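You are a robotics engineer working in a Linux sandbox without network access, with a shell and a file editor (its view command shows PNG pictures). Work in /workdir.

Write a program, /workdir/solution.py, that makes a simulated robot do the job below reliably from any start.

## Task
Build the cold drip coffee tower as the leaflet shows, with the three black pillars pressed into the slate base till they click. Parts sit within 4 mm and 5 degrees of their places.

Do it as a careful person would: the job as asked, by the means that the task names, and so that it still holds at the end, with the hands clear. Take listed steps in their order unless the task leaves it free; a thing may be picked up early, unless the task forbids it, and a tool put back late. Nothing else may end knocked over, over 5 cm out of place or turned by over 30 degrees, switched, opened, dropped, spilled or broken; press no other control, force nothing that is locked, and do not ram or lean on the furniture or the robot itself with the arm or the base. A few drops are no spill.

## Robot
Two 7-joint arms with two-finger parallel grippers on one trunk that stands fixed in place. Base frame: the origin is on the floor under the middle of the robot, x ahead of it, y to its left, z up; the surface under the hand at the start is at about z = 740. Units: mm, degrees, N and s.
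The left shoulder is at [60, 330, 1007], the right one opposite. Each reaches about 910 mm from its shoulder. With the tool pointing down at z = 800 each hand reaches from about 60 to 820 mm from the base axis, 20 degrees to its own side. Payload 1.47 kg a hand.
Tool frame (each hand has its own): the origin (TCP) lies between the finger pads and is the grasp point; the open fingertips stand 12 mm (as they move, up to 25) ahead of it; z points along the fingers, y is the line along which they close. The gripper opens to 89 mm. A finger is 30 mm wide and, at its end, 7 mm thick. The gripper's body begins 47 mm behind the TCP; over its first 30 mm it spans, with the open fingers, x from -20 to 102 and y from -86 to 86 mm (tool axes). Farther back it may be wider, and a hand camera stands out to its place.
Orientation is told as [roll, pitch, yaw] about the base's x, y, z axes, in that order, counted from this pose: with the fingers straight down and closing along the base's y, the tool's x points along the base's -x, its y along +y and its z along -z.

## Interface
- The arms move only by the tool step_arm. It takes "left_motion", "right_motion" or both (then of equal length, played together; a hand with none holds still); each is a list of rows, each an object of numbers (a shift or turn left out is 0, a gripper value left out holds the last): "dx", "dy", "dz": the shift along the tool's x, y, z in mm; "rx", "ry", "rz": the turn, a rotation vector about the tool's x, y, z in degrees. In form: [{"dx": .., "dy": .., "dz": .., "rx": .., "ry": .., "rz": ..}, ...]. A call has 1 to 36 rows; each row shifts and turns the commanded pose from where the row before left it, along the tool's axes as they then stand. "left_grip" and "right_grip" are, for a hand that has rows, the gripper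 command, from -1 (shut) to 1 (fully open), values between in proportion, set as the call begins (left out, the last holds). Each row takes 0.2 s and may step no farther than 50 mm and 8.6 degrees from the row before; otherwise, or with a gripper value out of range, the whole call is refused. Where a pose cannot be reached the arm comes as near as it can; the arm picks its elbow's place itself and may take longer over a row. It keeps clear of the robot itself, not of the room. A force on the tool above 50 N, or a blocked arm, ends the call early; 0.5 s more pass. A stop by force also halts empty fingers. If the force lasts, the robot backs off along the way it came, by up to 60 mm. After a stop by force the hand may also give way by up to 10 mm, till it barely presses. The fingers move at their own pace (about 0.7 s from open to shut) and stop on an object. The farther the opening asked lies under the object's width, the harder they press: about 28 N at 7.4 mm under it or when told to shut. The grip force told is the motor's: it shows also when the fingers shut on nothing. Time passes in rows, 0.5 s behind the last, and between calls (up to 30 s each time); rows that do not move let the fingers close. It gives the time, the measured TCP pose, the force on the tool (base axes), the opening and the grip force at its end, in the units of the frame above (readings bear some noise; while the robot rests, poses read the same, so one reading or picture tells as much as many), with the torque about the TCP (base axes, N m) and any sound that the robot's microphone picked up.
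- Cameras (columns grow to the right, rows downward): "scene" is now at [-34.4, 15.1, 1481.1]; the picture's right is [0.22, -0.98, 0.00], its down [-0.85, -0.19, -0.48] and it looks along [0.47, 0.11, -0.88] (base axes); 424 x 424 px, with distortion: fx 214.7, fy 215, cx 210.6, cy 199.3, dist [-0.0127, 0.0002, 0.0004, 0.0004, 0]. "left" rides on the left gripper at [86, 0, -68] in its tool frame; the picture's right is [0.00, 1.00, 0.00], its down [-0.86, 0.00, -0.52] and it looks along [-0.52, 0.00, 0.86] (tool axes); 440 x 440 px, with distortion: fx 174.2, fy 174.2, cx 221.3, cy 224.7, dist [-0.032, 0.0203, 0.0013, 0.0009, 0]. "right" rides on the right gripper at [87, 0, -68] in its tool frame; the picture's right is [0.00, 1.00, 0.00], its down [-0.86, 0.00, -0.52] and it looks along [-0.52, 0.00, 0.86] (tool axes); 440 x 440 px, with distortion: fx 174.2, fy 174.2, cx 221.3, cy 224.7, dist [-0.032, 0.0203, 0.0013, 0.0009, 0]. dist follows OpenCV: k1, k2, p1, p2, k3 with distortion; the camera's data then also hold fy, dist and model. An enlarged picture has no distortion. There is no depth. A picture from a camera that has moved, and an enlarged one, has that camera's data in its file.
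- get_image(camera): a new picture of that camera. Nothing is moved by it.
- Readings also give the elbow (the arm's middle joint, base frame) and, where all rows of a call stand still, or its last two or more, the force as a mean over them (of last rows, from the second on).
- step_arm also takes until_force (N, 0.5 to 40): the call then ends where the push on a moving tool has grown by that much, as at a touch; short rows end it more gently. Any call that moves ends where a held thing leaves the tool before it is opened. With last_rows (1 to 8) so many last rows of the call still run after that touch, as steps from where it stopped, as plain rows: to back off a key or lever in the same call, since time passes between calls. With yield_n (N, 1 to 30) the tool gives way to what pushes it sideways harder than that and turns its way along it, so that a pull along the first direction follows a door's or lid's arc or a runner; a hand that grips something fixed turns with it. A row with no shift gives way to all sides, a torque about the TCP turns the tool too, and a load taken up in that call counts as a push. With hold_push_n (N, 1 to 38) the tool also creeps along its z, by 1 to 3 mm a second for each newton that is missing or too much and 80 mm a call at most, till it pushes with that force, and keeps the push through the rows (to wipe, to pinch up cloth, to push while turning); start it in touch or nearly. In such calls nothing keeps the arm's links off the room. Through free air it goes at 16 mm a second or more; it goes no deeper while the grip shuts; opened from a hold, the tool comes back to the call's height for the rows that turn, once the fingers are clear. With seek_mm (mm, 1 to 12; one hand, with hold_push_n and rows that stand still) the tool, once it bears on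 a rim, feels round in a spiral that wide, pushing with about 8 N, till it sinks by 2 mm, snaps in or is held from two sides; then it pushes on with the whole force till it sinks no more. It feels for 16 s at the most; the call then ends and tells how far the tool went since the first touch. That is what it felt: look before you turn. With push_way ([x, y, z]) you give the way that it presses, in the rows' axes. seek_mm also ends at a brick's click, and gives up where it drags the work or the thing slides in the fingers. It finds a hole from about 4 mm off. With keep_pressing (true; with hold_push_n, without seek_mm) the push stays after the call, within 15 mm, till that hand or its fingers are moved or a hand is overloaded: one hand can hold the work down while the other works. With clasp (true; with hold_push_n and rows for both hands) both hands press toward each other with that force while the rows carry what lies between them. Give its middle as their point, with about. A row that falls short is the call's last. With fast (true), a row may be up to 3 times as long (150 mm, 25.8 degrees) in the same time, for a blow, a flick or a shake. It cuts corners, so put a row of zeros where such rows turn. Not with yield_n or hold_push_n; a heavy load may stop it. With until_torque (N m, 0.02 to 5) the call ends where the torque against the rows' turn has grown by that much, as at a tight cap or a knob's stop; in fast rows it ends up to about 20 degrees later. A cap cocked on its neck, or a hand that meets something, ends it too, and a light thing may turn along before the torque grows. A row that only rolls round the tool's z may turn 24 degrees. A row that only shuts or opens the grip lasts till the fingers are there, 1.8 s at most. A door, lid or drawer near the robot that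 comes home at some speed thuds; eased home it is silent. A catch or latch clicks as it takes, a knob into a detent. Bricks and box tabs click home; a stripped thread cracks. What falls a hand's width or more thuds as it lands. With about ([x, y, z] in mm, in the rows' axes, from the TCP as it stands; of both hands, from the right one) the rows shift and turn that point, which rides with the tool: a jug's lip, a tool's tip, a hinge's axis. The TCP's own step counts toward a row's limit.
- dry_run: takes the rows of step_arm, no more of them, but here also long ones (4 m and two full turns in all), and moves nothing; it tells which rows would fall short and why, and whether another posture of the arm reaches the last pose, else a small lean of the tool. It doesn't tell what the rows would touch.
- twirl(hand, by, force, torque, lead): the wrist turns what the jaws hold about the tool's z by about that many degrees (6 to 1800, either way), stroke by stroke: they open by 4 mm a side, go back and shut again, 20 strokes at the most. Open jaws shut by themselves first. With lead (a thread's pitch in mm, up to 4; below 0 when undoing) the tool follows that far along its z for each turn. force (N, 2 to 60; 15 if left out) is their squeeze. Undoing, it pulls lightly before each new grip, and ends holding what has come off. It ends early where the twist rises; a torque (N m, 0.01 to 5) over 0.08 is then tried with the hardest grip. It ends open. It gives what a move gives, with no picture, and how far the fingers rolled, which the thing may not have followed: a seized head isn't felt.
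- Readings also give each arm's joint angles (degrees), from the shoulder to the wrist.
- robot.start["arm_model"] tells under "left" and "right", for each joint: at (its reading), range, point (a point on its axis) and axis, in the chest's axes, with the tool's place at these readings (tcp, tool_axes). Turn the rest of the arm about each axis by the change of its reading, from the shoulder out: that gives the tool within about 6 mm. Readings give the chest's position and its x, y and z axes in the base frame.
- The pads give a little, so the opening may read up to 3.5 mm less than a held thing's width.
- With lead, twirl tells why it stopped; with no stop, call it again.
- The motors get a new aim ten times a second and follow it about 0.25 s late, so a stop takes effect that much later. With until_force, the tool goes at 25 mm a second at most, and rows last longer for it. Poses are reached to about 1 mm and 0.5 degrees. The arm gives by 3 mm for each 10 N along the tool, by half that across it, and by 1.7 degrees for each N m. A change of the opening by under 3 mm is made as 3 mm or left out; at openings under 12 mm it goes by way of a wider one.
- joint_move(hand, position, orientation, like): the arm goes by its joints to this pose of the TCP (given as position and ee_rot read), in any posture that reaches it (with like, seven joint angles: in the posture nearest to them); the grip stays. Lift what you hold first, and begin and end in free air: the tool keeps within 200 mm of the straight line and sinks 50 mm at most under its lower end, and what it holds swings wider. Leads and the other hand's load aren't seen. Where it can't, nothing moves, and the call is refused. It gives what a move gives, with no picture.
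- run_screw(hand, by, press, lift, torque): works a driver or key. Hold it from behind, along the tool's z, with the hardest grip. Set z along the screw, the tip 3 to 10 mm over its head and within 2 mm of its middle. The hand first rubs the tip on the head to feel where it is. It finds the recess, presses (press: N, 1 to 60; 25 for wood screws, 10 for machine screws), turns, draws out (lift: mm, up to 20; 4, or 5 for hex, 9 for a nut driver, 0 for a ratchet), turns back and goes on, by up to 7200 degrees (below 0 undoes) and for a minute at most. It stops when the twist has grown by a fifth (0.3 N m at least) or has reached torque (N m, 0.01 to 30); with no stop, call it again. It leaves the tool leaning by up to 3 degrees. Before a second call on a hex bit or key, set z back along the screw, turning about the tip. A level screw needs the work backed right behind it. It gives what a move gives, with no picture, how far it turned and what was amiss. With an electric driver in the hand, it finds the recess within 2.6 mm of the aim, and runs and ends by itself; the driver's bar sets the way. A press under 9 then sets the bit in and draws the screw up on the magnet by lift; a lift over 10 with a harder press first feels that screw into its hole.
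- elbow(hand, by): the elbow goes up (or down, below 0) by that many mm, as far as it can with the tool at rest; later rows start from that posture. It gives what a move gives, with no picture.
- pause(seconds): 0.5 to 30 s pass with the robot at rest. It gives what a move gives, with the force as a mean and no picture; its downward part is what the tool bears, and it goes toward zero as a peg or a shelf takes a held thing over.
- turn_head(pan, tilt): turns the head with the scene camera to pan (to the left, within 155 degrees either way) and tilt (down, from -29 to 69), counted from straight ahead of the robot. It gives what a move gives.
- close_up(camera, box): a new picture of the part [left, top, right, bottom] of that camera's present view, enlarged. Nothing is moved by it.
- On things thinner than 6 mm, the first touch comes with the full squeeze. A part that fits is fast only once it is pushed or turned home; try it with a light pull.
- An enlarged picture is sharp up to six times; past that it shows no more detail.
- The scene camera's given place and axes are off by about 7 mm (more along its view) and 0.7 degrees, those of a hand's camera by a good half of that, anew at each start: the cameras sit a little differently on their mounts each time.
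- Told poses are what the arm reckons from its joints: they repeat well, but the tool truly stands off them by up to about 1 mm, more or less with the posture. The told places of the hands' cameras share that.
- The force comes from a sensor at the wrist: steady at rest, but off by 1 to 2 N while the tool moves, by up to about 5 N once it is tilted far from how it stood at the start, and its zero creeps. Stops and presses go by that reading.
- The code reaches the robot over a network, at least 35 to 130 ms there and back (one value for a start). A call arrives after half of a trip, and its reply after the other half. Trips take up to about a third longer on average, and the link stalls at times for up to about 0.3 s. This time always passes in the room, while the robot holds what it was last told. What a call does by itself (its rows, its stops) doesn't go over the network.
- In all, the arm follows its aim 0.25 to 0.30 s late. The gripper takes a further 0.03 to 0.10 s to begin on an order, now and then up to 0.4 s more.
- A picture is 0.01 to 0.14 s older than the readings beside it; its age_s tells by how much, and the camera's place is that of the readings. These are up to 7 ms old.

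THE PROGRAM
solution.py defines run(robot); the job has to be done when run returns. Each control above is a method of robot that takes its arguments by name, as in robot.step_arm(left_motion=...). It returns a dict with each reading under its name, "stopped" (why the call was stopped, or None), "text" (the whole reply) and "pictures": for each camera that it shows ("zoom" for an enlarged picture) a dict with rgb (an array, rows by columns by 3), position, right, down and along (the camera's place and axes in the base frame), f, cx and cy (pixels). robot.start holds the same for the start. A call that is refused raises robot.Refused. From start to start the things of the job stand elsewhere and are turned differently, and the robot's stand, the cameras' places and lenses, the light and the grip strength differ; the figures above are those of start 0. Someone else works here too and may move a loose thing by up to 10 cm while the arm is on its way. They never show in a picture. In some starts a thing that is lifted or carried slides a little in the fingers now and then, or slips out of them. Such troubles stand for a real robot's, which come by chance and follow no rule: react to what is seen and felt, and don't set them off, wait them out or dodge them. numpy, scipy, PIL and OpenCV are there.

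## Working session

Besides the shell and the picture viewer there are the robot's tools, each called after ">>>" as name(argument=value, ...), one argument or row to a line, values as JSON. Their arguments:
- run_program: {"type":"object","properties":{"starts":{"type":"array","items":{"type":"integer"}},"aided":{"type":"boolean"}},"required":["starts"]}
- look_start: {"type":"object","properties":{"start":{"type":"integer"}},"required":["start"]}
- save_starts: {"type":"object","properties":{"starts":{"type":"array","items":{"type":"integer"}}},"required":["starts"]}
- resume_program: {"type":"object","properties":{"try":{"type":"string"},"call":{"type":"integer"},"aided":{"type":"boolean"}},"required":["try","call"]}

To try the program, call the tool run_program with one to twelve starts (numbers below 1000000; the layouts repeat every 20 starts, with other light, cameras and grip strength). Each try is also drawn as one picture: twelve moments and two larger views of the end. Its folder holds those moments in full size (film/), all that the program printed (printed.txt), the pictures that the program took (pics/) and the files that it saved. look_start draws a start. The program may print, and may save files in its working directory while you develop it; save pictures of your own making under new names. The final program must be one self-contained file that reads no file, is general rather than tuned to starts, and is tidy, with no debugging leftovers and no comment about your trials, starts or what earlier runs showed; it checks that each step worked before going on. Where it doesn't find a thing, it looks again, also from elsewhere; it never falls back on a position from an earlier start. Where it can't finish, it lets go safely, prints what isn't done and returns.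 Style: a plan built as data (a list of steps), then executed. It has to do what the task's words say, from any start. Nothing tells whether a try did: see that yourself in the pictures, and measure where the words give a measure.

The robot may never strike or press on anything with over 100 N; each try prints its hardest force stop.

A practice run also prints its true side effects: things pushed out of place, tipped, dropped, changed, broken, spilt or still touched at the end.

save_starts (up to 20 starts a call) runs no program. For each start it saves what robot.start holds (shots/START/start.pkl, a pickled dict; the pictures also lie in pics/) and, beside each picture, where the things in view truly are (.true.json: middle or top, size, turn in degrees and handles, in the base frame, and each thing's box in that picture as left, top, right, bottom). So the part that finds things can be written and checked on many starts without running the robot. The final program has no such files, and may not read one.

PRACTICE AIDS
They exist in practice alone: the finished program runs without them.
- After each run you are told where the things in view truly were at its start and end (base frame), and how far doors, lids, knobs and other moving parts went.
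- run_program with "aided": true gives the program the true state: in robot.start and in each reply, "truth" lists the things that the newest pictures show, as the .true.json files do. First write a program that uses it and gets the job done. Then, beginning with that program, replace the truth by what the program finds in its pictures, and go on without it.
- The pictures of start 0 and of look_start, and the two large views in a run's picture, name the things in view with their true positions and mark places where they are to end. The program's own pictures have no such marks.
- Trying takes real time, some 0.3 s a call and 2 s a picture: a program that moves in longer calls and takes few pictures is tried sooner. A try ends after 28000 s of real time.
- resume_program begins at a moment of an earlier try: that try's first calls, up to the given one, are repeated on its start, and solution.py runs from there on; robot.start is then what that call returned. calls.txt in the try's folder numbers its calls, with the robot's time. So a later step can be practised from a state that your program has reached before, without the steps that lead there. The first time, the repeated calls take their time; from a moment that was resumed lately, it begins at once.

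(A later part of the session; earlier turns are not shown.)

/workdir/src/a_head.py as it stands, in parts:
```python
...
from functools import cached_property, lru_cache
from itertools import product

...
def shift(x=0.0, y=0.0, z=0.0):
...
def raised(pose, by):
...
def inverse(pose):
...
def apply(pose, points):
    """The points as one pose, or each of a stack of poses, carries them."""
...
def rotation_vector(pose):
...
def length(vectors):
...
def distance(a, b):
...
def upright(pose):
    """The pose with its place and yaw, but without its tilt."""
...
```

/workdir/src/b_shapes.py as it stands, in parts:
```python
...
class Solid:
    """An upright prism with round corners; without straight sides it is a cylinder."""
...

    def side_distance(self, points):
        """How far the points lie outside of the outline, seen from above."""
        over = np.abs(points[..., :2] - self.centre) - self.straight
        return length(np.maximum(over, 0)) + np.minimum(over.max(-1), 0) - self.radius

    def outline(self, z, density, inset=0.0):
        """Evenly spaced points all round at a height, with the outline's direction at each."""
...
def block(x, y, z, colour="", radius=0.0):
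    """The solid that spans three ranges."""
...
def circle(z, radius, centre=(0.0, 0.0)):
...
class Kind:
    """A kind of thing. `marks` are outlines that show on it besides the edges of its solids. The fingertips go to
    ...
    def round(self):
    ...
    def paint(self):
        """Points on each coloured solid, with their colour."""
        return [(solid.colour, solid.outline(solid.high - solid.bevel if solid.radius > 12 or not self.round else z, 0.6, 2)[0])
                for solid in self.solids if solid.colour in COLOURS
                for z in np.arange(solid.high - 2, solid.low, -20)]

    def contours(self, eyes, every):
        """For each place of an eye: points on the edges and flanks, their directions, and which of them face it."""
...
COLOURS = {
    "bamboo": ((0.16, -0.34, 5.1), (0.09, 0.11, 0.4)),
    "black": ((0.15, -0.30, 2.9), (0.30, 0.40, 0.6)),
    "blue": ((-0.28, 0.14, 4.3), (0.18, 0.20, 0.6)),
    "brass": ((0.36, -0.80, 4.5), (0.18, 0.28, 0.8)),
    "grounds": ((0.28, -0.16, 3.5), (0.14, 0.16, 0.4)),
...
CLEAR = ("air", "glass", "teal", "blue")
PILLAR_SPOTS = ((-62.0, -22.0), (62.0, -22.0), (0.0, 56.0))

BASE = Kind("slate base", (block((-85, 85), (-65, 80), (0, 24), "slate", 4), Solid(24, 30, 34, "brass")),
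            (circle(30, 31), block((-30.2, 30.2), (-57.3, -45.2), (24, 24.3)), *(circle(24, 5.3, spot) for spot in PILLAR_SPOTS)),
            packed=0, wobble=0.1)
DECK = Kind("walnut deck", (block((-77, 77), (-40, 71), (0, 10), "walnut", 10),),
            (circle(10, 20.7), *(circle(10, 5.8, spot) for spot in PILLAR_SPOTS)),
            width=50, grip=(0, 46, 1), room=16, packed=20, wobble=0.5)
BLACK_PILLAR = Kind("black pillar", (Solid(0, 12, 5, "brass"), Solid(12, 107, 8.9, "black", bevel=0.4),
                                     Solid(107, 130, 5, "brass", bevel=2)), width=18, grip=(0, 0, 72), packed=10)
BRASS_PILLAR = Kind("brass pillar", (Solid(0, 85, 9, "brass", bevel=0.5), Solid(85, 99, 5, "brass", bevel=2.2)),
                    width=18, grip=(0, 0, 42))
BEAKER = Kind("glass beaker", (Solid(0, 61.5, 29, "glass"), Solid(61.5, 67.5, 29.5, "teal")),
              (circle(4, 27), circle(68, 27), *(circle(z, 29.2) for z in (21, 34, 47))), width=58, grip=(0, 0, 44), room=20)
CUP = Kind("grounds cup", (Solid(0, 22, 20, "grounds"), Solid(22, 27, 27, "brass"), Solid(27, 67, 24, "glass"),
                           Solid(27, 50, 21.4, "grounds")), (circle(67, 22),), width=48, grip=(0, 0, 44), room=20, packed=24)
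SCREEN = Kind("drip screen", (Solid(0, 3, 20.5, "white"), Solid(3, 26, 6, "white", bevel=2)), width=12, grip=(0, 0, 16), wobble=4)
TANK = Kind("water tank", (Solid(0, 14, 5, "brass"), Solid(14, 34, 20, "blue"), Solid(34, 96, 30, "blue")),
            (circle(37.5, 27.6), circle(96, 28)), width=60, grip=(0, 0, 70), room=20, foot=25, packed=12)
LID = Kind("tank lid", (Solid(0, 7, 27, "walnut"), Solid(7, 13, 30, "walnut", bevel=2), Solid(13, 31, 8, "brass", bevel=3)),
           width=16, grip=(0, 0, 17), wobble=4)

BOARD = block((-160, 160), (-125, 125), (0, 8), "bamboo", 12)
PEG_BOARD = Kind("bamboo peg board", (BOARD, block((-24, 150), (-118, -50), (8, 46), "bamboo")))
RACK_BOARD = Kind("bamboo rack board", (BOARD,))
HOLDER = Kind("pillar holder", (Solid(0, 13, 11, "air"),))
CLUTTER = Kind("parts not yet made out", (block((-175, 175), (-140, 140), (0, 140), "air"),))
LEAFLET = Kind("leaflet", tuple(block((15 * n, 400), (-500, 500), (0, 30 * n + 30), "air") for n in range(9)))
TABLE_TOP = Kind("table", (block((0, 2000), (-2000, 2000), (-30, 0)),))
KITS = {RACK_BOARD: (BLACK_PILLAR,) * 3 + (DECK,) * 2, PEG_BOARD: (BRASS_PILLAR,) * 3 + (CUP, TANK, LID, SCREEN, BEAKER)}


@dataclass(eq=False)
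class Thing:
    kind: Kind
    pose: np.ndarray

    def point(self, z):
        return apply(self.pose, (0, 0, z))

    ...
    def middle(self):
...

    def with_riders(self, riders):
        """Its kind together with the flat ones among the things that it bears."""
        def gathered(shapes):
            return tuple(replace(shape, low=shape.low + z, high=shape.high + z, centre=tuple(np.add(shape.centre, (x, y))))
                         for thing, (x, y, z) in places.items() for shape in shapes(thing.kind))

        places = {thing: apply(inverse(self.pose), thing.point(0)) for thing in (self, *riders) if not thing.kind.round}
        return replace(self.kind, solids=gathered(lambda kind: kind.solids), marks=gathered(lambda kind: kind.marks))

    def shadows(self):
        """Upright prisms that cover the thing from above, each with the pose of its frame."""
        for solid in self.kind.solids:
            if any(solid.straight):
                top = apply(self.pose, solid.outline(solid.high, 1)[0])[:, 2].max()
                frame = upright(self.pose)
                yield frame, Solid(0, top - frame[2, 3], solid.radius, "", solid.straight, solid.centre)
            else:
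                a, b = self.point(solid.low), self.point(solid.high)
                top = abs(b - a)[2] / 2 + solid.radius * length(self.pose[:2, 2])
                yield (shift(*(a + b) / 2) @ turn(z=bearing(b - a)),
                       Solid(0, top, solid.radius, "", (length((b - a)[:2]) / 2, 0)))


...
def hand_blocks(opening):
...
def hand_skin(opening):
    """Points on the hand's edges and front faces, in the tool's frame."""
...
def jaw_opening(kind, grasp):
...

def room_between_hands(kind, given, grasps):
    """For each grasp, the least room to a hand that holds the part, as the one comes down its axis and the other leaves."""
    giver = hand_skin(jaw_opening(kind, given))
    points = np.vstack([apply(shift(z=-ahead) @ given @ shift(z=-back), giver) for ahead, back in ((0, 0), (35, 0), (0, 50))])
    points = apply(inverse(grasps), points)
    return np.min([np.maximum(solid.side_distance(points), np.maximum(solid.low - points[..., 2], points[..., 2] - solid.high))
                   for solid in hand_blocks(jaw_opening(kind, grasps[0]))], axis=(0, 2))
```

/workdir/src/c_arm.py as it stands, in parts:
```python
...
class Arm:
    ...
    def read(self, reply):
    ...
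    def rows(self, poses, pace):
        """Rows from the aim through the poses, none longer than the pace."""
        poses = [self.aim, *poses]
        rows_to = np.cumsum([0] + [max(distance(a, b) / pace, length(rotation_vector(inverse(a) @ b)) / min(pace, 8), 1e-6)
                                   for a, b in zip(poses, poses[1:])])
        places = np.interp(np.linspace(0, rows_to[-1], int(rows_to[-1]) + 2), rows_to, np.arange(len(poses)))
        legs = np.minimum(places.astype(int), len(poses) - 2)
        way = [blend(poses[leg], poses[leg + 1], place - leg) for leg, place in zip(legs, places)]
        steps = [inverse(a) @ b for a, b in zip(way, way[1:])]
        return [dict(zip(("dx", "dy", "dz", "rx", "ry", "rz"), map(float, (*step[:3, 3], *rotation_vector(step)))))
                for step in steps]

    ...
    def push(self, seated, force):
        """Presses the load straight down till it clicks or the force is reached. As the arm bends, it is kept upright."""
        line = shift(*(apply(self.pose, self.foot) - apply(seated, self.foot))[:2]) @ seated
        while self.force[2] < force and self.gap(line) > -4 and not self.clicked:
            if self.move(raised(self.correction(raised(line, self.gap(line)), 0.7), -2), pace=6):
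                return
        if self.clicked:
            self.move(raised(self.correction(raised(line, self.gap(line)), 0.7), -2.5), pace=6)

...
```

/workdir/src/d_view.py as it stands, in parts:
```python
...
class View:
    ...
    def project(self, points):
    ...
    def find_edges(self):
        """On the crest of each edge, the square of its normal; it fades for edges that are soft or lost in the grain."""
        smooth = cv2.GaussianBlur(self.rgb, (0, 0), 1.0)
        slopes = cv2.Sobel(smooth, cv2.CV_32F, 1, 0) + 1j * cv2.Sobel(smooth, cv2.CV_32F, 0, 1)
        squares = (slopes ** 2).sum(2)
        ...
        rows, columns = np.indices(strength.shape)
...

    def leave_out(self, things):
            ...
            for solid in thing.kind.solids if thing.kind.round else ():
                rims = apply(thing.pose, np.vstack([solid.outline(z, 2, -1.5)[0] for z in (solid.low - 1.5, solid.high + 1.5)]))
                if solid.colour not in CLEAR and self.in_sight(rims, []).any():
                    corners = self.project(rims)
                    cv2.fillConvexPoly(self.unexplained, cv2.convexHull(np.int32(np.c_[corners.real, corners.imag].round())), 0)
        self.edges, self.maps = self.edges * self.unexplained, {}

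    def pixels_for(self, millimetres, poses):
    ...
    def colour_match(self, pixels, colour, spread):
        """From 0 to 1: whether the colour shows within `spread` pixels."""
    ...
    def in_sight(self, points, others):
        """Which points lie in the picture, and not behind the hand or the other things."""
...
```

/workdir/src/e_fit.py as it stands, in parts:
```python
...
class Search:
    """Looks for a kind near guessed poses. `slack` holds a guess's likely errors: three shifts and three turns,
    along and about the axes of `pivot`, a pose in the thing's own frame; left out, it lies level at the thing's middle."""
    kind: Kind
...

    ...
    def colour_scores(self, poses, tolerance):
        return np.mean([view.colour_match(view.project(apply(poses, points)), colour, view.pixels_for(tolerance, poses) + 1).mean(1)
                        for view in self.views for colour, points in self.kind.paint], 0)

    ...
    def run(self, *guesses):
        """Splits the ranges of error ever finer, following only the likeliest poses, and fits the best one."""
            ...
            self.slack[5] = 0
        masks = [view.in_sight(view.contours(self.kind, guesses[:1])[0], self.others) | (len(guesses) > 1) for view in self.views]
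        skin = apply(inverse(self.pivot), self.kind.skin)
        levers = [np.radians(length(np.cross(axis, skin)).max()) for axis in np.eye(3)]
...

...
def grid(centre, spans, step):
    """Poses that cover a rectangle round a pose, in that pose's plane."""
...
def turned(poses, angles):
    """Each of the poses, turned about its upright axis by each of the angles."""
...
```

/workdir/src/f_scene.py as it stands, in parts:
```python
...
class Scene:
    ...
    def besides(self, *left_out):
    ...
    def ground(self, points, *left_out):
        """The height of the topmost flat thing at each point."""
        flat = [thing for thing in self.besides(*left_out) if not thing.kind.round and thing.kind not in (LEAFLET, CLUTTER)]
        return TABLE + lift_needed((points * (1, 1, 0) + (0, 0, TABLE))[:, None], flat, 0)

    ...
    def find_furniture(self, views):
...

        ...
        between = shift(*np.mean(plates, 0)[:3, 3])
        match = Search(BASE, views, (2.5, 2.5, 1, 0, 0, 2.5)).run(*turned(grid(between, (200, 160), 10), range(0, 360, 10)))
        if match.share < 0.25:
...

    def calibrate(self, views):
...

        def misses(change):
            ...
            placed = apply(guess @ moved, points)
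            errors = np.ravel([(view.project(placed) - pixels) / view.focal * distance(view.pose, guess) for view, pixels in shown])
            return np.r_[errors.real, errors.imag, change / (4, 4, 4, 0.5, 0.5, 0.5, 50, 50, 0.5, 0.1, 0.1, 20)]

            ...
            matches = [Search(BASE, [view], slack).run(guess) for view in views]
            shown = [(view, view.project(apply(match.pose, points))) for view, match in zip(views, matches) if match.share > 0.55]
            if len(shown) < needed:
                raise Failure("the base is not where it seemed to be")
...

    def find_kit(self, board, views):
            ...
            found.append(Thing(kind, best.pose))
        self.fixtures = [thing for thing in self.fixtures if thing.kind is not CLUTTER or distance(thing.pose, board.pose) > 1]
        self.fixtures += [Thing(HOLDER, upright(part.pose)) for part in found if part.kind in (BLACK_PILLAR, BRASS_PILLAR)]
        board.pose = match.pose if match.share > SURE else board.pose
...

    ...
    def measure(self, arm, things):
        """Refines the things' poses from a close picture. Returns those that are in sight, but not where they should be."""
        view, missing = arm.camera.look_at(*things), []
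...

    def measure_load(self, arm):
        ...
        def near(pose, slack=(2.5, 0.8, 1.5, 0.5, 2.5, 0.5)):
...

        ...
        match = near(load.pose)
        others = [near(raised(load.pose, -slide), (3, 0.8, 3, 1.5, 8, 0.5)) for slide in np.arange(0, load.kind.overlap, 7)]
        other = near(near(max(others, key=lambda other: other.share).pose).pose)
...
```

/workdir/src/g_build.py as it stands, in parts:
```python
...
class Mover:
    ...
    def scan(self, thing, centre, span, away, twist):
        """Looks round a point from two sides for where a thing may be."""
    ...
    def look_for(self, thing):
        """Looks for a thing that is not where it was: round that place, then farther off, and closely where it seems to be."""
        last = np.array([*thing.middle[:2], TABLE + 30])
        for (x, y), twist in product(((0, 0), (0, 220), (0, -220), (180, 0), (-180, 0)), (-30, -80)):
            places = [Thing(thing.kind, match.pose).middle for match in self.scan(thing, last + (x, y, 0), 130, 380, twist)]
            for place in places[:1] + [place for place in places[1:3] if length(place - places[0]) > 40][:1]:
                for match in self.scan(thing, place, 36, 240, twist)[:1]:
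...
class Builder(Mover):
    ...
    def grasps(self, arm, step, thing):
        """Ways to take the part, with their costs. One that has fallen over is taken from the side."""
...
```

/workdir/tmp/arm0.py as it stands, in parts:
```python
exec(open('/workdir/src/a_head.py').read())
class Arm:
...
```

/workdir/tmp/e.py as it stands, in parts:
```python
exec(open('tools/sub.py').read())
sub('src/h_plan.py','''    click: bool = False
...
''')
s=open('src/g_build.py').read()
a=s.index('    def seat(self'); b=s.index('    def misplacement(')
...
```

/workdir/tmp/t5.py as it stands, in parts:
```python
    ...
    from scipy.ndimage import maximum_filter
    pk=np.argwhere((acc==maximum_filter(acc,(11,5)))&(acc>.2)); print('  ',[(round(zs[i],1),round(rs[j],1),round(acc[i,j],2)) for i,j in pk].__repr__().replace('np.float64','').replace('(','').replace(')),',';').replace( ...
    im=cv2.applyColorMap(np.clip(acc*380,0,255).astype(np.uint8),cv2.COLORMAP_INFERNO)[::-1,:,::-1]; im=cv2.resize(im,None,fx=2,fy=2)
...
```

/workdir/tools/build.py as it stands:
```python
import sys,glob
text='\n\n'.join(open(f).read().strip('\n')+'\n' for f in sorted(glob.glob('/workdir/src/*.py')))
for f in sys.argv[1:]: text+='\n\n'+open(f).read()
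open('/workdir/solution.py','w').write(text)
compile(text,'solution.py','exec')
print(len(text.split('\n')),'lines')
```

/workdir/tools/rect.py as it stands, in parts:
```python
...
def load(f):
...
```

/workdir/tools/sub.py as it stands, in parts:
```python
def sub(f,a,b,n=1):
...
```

```bash
cd /workdir && cp -r src tmp/src_before_tidy && python3 - <<'E'
exec(open('tools/sub.py').read())
B='src/b_shapes.py'
sub(B,'''        return [(solid.colour, solid.outline(solid.high - solid.bevel if solid.radius > 12 or not self.round else z, 0.6, 2)[0])
                for solid in self.solids if solid.colour in COLOURS
                for z in np.arange(solid.high - 2, solid.low, -20)]''','''        paint = []
        for solid in self.solids:
            slim = self.round and solid.radius <= 12
            for z in np.arange(solid.high - 2, solid.low, -20) if solid.colour in COLOURS else ():
                paint.append((solid.colour, solid.outline(z if slim else solid.high - solid.bevel, 0.6, 2)[0]))
        return paint''')
s=open(B).read()
a=s.index('BASE = Kind('); b=s.index('BOARD = block(')
s=s[:a]+'''BASE = Kind("slate base",
            (block((-85, 85), (-65, 80), (0, 24), "slate", 4), Solid(24, 30, 34, "brass")),
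            (circle(30, 31), block((-30.2, 30.2), (-57.3, -45.2), (24, 24.3)),
             *(circle(24, 5.3, spot) for spot in PILLAR_SPOTS)),
            packed=0, wobble=0.1)
DECK = Kind("walnut deck",
            (block((-77, 77), (-40, 71), (0, 10), "walnut", 10),),
            (circle(10, 20.7), *(circle(10, 5.8, spot) for spot in PILLAR_SPOTS)),
            width=50, grip=(0, 46, 1), room=16, packed=20, wobble=0.5)
BLACK_PILLAR = Kind("black pillar",
                    (Solid(0, 12, 5, "brass"), Solid(12, 107, 8.9, "black", bevel=0.4),
                     Solid(107, 130, 5, "brass", bevel=2)),
                    width=18, grip=(0, 0, 72), packed=10)
BRASS_PILLAR = Kind("brass pillar",
                    (Solid(0, 85, 9, "brass", bevel=0.5), Solid(85, 99, 5, "brass", bevel=2.2)),
                    width=18, grip=(0, 0, 42))
BEAKER = Kind("glass beaker",
              (Solid(0, 61.5, 29, "glass"), Solid(61.5, 67.5, 29.5, "teal")),
              (circle(4, 27), circle(68, 27), *(circle(z, 29.2) for z in (21, 34, 47))),
              width=58, grip=(0, 0, 44), room=20)
CUP = Kind("grounds cup",
           (Solid(0, 22, 20, "grounds"), Solid(22, 27, 27, "brass"), Solid(27, 67, 24, "glass"),
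            Solid(27, 50, 21.4, "grounds")),
           (circle(67, 22),),
           width=48, grip=(0, 0, 44), room=20, packed=24)
SCREEN = Kind("drip screen",
              (Solid(0, 3, 20.5, "white"), Solid(3, 26, 6, "white", bevel=2)),
              width=12, grip=(0, 0, 16), wobble=4)
TANK = Kind("water tank",
            (Solid(0, 14, 5, "brass"), Solid(14, 34, 20, "blue"), Solid(34, 96, 30, "blue")),
            (circle(37.5, 27.6), circle(96, 28)),
            width=60, grip=(0, 0, 70), room=20, foot=25, packed=12)
LID = Kind("tank lid",
           (Solid(0, 7, 27, "walnut"), Solid(7, 13, 30, "walnut", bevel=2), Solid(13, 31, 8, "brass", bevel=3)),
           width=16, grip=(0, 0, 17), wobble=4)

'''+s[b:]
open(B,'w').write(s)
sub(B,'''KITS = {RACK_BOARD: (BLACK_PILLAR,) * 3 + (DECK,) * 2, PEG_BOARD: (BRASS_PILLAR,) * 3 + (CUP, TANK, LID, SCREEN, BEAKER)}''','''KITS = {RACK_BOARD: (BLACK_PILLAR,) * 3 + (DECK,) * 2,
        PEG_BOARD: (BRASS_PILLAR,) * 3 + (CUP, TANK, LID, SCREEN, BEAKER)}''')
s=open(B).read()
a=s.index('    def with_riders'); b=s.index('    def shadows')
s=s[:a]+'''    def with_riders(self, riders):
        """Its kind together with the flat ones among the things that it bears."""
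        solids, marks = list(self.kind.solids), list(self.kind.marks)
        for rider in riders:
            x, y, z = apply(inverse(self.pose), rider.point(0))
            if not rider.kind.round:
                solids += [solid.shifted(x, y, z) for solid in rider.kind.solids]
                marks += [mark.shifted(x, y, z) for mark in rider.kind.marks]
        return replace(self.kind, solids=tuple(solids), marks=tuple(marks))

'''+s[b:]
a=s.index('def room_between_hands')
s=s[:a]+'''def room_between_hands(kind, given, grasps):
    """For each grasp, the least room to a hand that holds the part, as the one comes and the other leaves."""
    giver = hand_skin(jaw_opening(kind, given))
    poses = (given, shift(z=-35) @ given, given @ shift(z=-50))
    points = apply(inverse(grasps), np.vstack([apply(pose, giver) for pose in poses]))
    heights = points[..., 2]
    return np.min([np.maximum(solid.side_distance(points), np.maximum(solid.low - heights, heights - solid.high))
                   for solid in hand_blocks(jaw_opening(kind, grasps[0]))], axis=(0, 2))
'''
open(B,'w').write(s)
sub(B,'''    def side_distance(self, points):''','''    def shifted(self, x, y, z):
        return replace(self, low=self.low + z, high=self.high + z, centre=(self.centre[0] + x, self.centre[1] + y))

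    def side_distance(self, points):''')
C='src/c_arm.py'
sub(C,'''        rows_to = np.cumsum([0] + [max(distance(a, b) / pace, length(rotation_vector(inverse(a) @ b)) / min(pace, 8), 1e-6)
                                   for a, b in zip(poses, poses[1:])])''','''        spans = [max(distance(a, b) / pace, length(rotation_vector(inverse(a) @ b)) / min(pace, 8), 1e-6)
                 for a, b in pairwise(poses)]
        rows_to = np.cumsum([0, *spans])''')
sub(C,'for a, b in zip(way, way[1:])]','for a, b in pairwise(way)]')
sub('src/a_head.py','from itertools import product','from itertools import pairwise, product')
sub(C,'"""Presses the load straight down till it clicks or the force is reached. As the arm bends, it is kept upright."""','"""Presses the load down till it clicks or the force is reached, and keeps it upright as the arm bends."""')
D='src/d_view.py'
sub(D,'"""On the crest of each edge, the square of its normal; it fades for edges that are soft or lost in the grain."""','"""On the crest of each edge, the square of its normal; it fades where the edge is soft or faint."""')
sub(D,'''                rims = apply(thing.pose, np.vstack([solid.outline(z, 2, -1.5)[0] for z in (solid.low - 1.5, solid.high + 1.5)]))
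                if solid.colour not in CLEAR and self.in_sight(rims, []).any():
                    corners = self.project(rims)
                    cv2.fillConvexPoly(self.unexplained, cv2.convexHull(np.int32(np.c_[corners.real, corners.imag].round())), 0)''','''                ends = (solid.low - 1.5, solid.high + 1.5)
                rims = apply(thing.pose, np.vstack([solid.outline(z, 2, inset=-1.5)[0] for z in ends]))
                if solid.colour not in CLEAR and self.in_sight(rims, []).any():
                    pixels = self.project(rims).round()
                    cv2.fillConvexPoly(self.unexplained, cv2.convexHull(np.int32(np.c_[pixels.real, pixels.imag])), 0)''')
F='src/e_fit.py'
sub(F,'''    """Looks for a kind near guessed poses. `slack` holds a guess's likely errors: three shifts and three turns,
    along and about the axes of `pivot`, a pose in the thing's own frame; left out, it lies level at the thing's middle."""''','''    """Looks for a kind near guessed poses. `slack` holds a guess's likely errors: three shifts and three turns,
    along and about the axes of `pivot`. That is a pose in the thing's own frame, by default level at its middle."""''')
sub(F,'''        return np.mean([view.colour_match(view.project(apply(poses, points)), colour, view.pixels_for(tolerance, poses) + 1).mean(1)
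                        for view in self.views for colour, points in self.kind.paint], 0)''','''        scores = []
        for view, (colour, points) in product(self.views, self.kind.paint):
            spread = view.pixels_for(tolerance, poses) + 1
            scores.append(view.colour_match(view.project(apply(poses, points)), colour, spread).mean(1))
        return np.mean(scores, 0)''')
sub(F,'''        masks = [view.in_sight(view.contours(self.kind, guesses[:1])[0], self.others) | (len(guesses) > 1) for view in self.views]''','''        masks = [view.in_sight(view.contours(self.kind, guesses[:1])[0], self.others) | (len(guesses) > 1)
                 for view in self.views]''')
S='src/f_scene.py'
sub(S,'''        flat = [thing for thing in self.besides(*left_out) if not thing.kind.round and thing.kind not in (LEAFLET, CLUTTER)]''','''        flat = [thing for thing in self.besides(*left_out) if not thing.kind.round and thing not in self.fixtures]''')
sub(S,'''        match = Search(BASE, views, (2.5, 2.5, 1, 0, 0, 2.5)).run(*turned(grid(between, (200, 160), 10), range(0, 360, 10)))''','''        guesses = turned(grid(between, (200, 160), 10), range(0, 360, 10))
        match = Search(BASE, views, (2.5, 2.5, 1, 0, 0, 2.5)).run(*guesses)''')
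sub(S,'''            errors = np.ravel([(view.project(placed) - pixels) / view.focal * distance(view.pose, guess) for view, pixels in shown])''','''            errors = np.ravel([(view.project(placed) - pixels) / view.focal * distance(view.pose, guess)
                               for view, pixels in shown])''')
sub(S,'''            shown = [(view, view.project(apply(match.pose, points))) for view, match in zip(views, matches) if match.share > 0.55]''','''            shown = [(view, view.project(apply(match.pose, points)))
                     for view, match in zip(views, matches) if match.share > 0.55]''')
sub(S,'''        self.fixtures = [thing for thing in self.fixtures if thing.kind is not CLUTTER or distance(thing.pose, board.pose) > 1]
        self.fixtures += [Thing(HOLDER, upright(part.pose)) for part in found if part.kind in (BLACK_PILLAR, BRASS_PILLAR)]''','''        self.fixtures = [thing for thing in self.fixtures if distance(thing.pose, board.pose) > 1]
        self.fixtures += [Thing(HOLDER, upright(part.pose)) for part in found if part.kind in PILLARS]''')
sub(B,'''
BOARD = block(''','''PILLARS = (BLACK_PILLAR, BRASS_PILLAR)

BOARD = block(''')
sub(S,'"""Refines the things\' poses from a close picture. Returns those that are in sight, but not where they should be."""','"""Refines the things\' poses from a close picture. Returns those that do not show where they should."""')
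sub(S,'''        others = [near(raised(load.pose, -slide), (3, 0.8, 3, 1.5, 8, 0.5)) for slide in np.arange(0, load.kind.overlap, 7)]''','''        slides = np.arange(0, load.kind.overlap, 7)
        others = [near(raised(load.pose, -slide), (3, 0.8, 3, 1.5, 8, 0.5)) for slide in slides]''')
G='src/g_build.py'
sub(G,'''        """Looks for a thing that is not where it was: round that place, then farther off, and closely where it seems to be."""''','''        """Looks round a thing's last place, then farther off, and each time closely where it seems to be."""''')
sub(G,'''            places = [Thing(thing.kind, match.pose).middle for match in self.scan(thing, last + (x, y, 0), 130, 380, twist)]
''','''            sightings = self.scan(thing, last + (x, y, 0), 130, 380, twist)
            places = [Thing(thing.kind, match.pose).middle for match in sightings]
''')
E
python3 tools/build.py; awk 'length>120{print FILENAME": "FNR": "length}' src/*.py
python3 - <<'E'
import ast,re,collections
s=open('/workdir/solution.py').read(); t=ast.parse(s)
names=collections.Counter(re.findall(r'[A-Za-z_]\w*',s))
for n in ast.walk(t):
    if isinstance(n,(ast.FunctionDef,ast.ClassDef)) and names[n.name]<2: print('unused',n.name)
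    if isinstance(n,ast.Name) and isinstance(n.ctx,ast.Store) and names[n.id]<2: print('unused var',n.id)
    if isinstance(n,ast.Attribute) and isinstance(n.ctx,ast.Store) and names[n.attr]<2: print('unused attr',n.attr)
    if isinstance(n,ast.FunctionDef):
        body=ast.unparse(n); 
        for a in n.args.args:
            if len(re.findall(r'\b'+a.arg+r'\b',body))<2 and a.arg!='self': print('unused arg',n.name,a.arg)
E
```

```text
1536 lines
```

```bash
cd /workdir && (timeout 400 python3 tools/mock.py 3 2>&1 | tail -5 & timeout 400 python3 tmp/w1.py | sed 's/np.float64//g'; wait); python3 tools/build.py tmp/dev_log.py
```

```text
50 5 [((0.59), 478, (0.32), array([510.5, 173.6, 755.5]), (30.0))] [([510.0, 172.0, 755.0], 30.0)] 18.299699306488037
52 5 [((0.59), 360, (0.27), array([509.9, 173.7, 755.8]), (29.9))] [([510.0, 172.0, 755.0], 30.0)] 6.231161117553711
56 5 [((0.46), 486, (0.31), array([510.3, 173. , 755.4]), (30.0))] [([510.0, 172.0, 755.0], 30.0)] 16.667192935943604
58 5 [((0.61), 360, (0.23), array([510.7, 173.3, 755. ]), (29.9))] [([510.0, 172.0, 755.0], 30.0)] 6.335088729858398
3 bea:r12 pil:l0 pil:l0 pil:l0 dec:l0 cup:r12 scr:r12 pil:r0 pil:r22 pil:r12 dec:l0 tan:r22 lid:r22 t=446 stretch=617 j5=28 j6=34 j7=168 cpu90 []
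1640 lines
```

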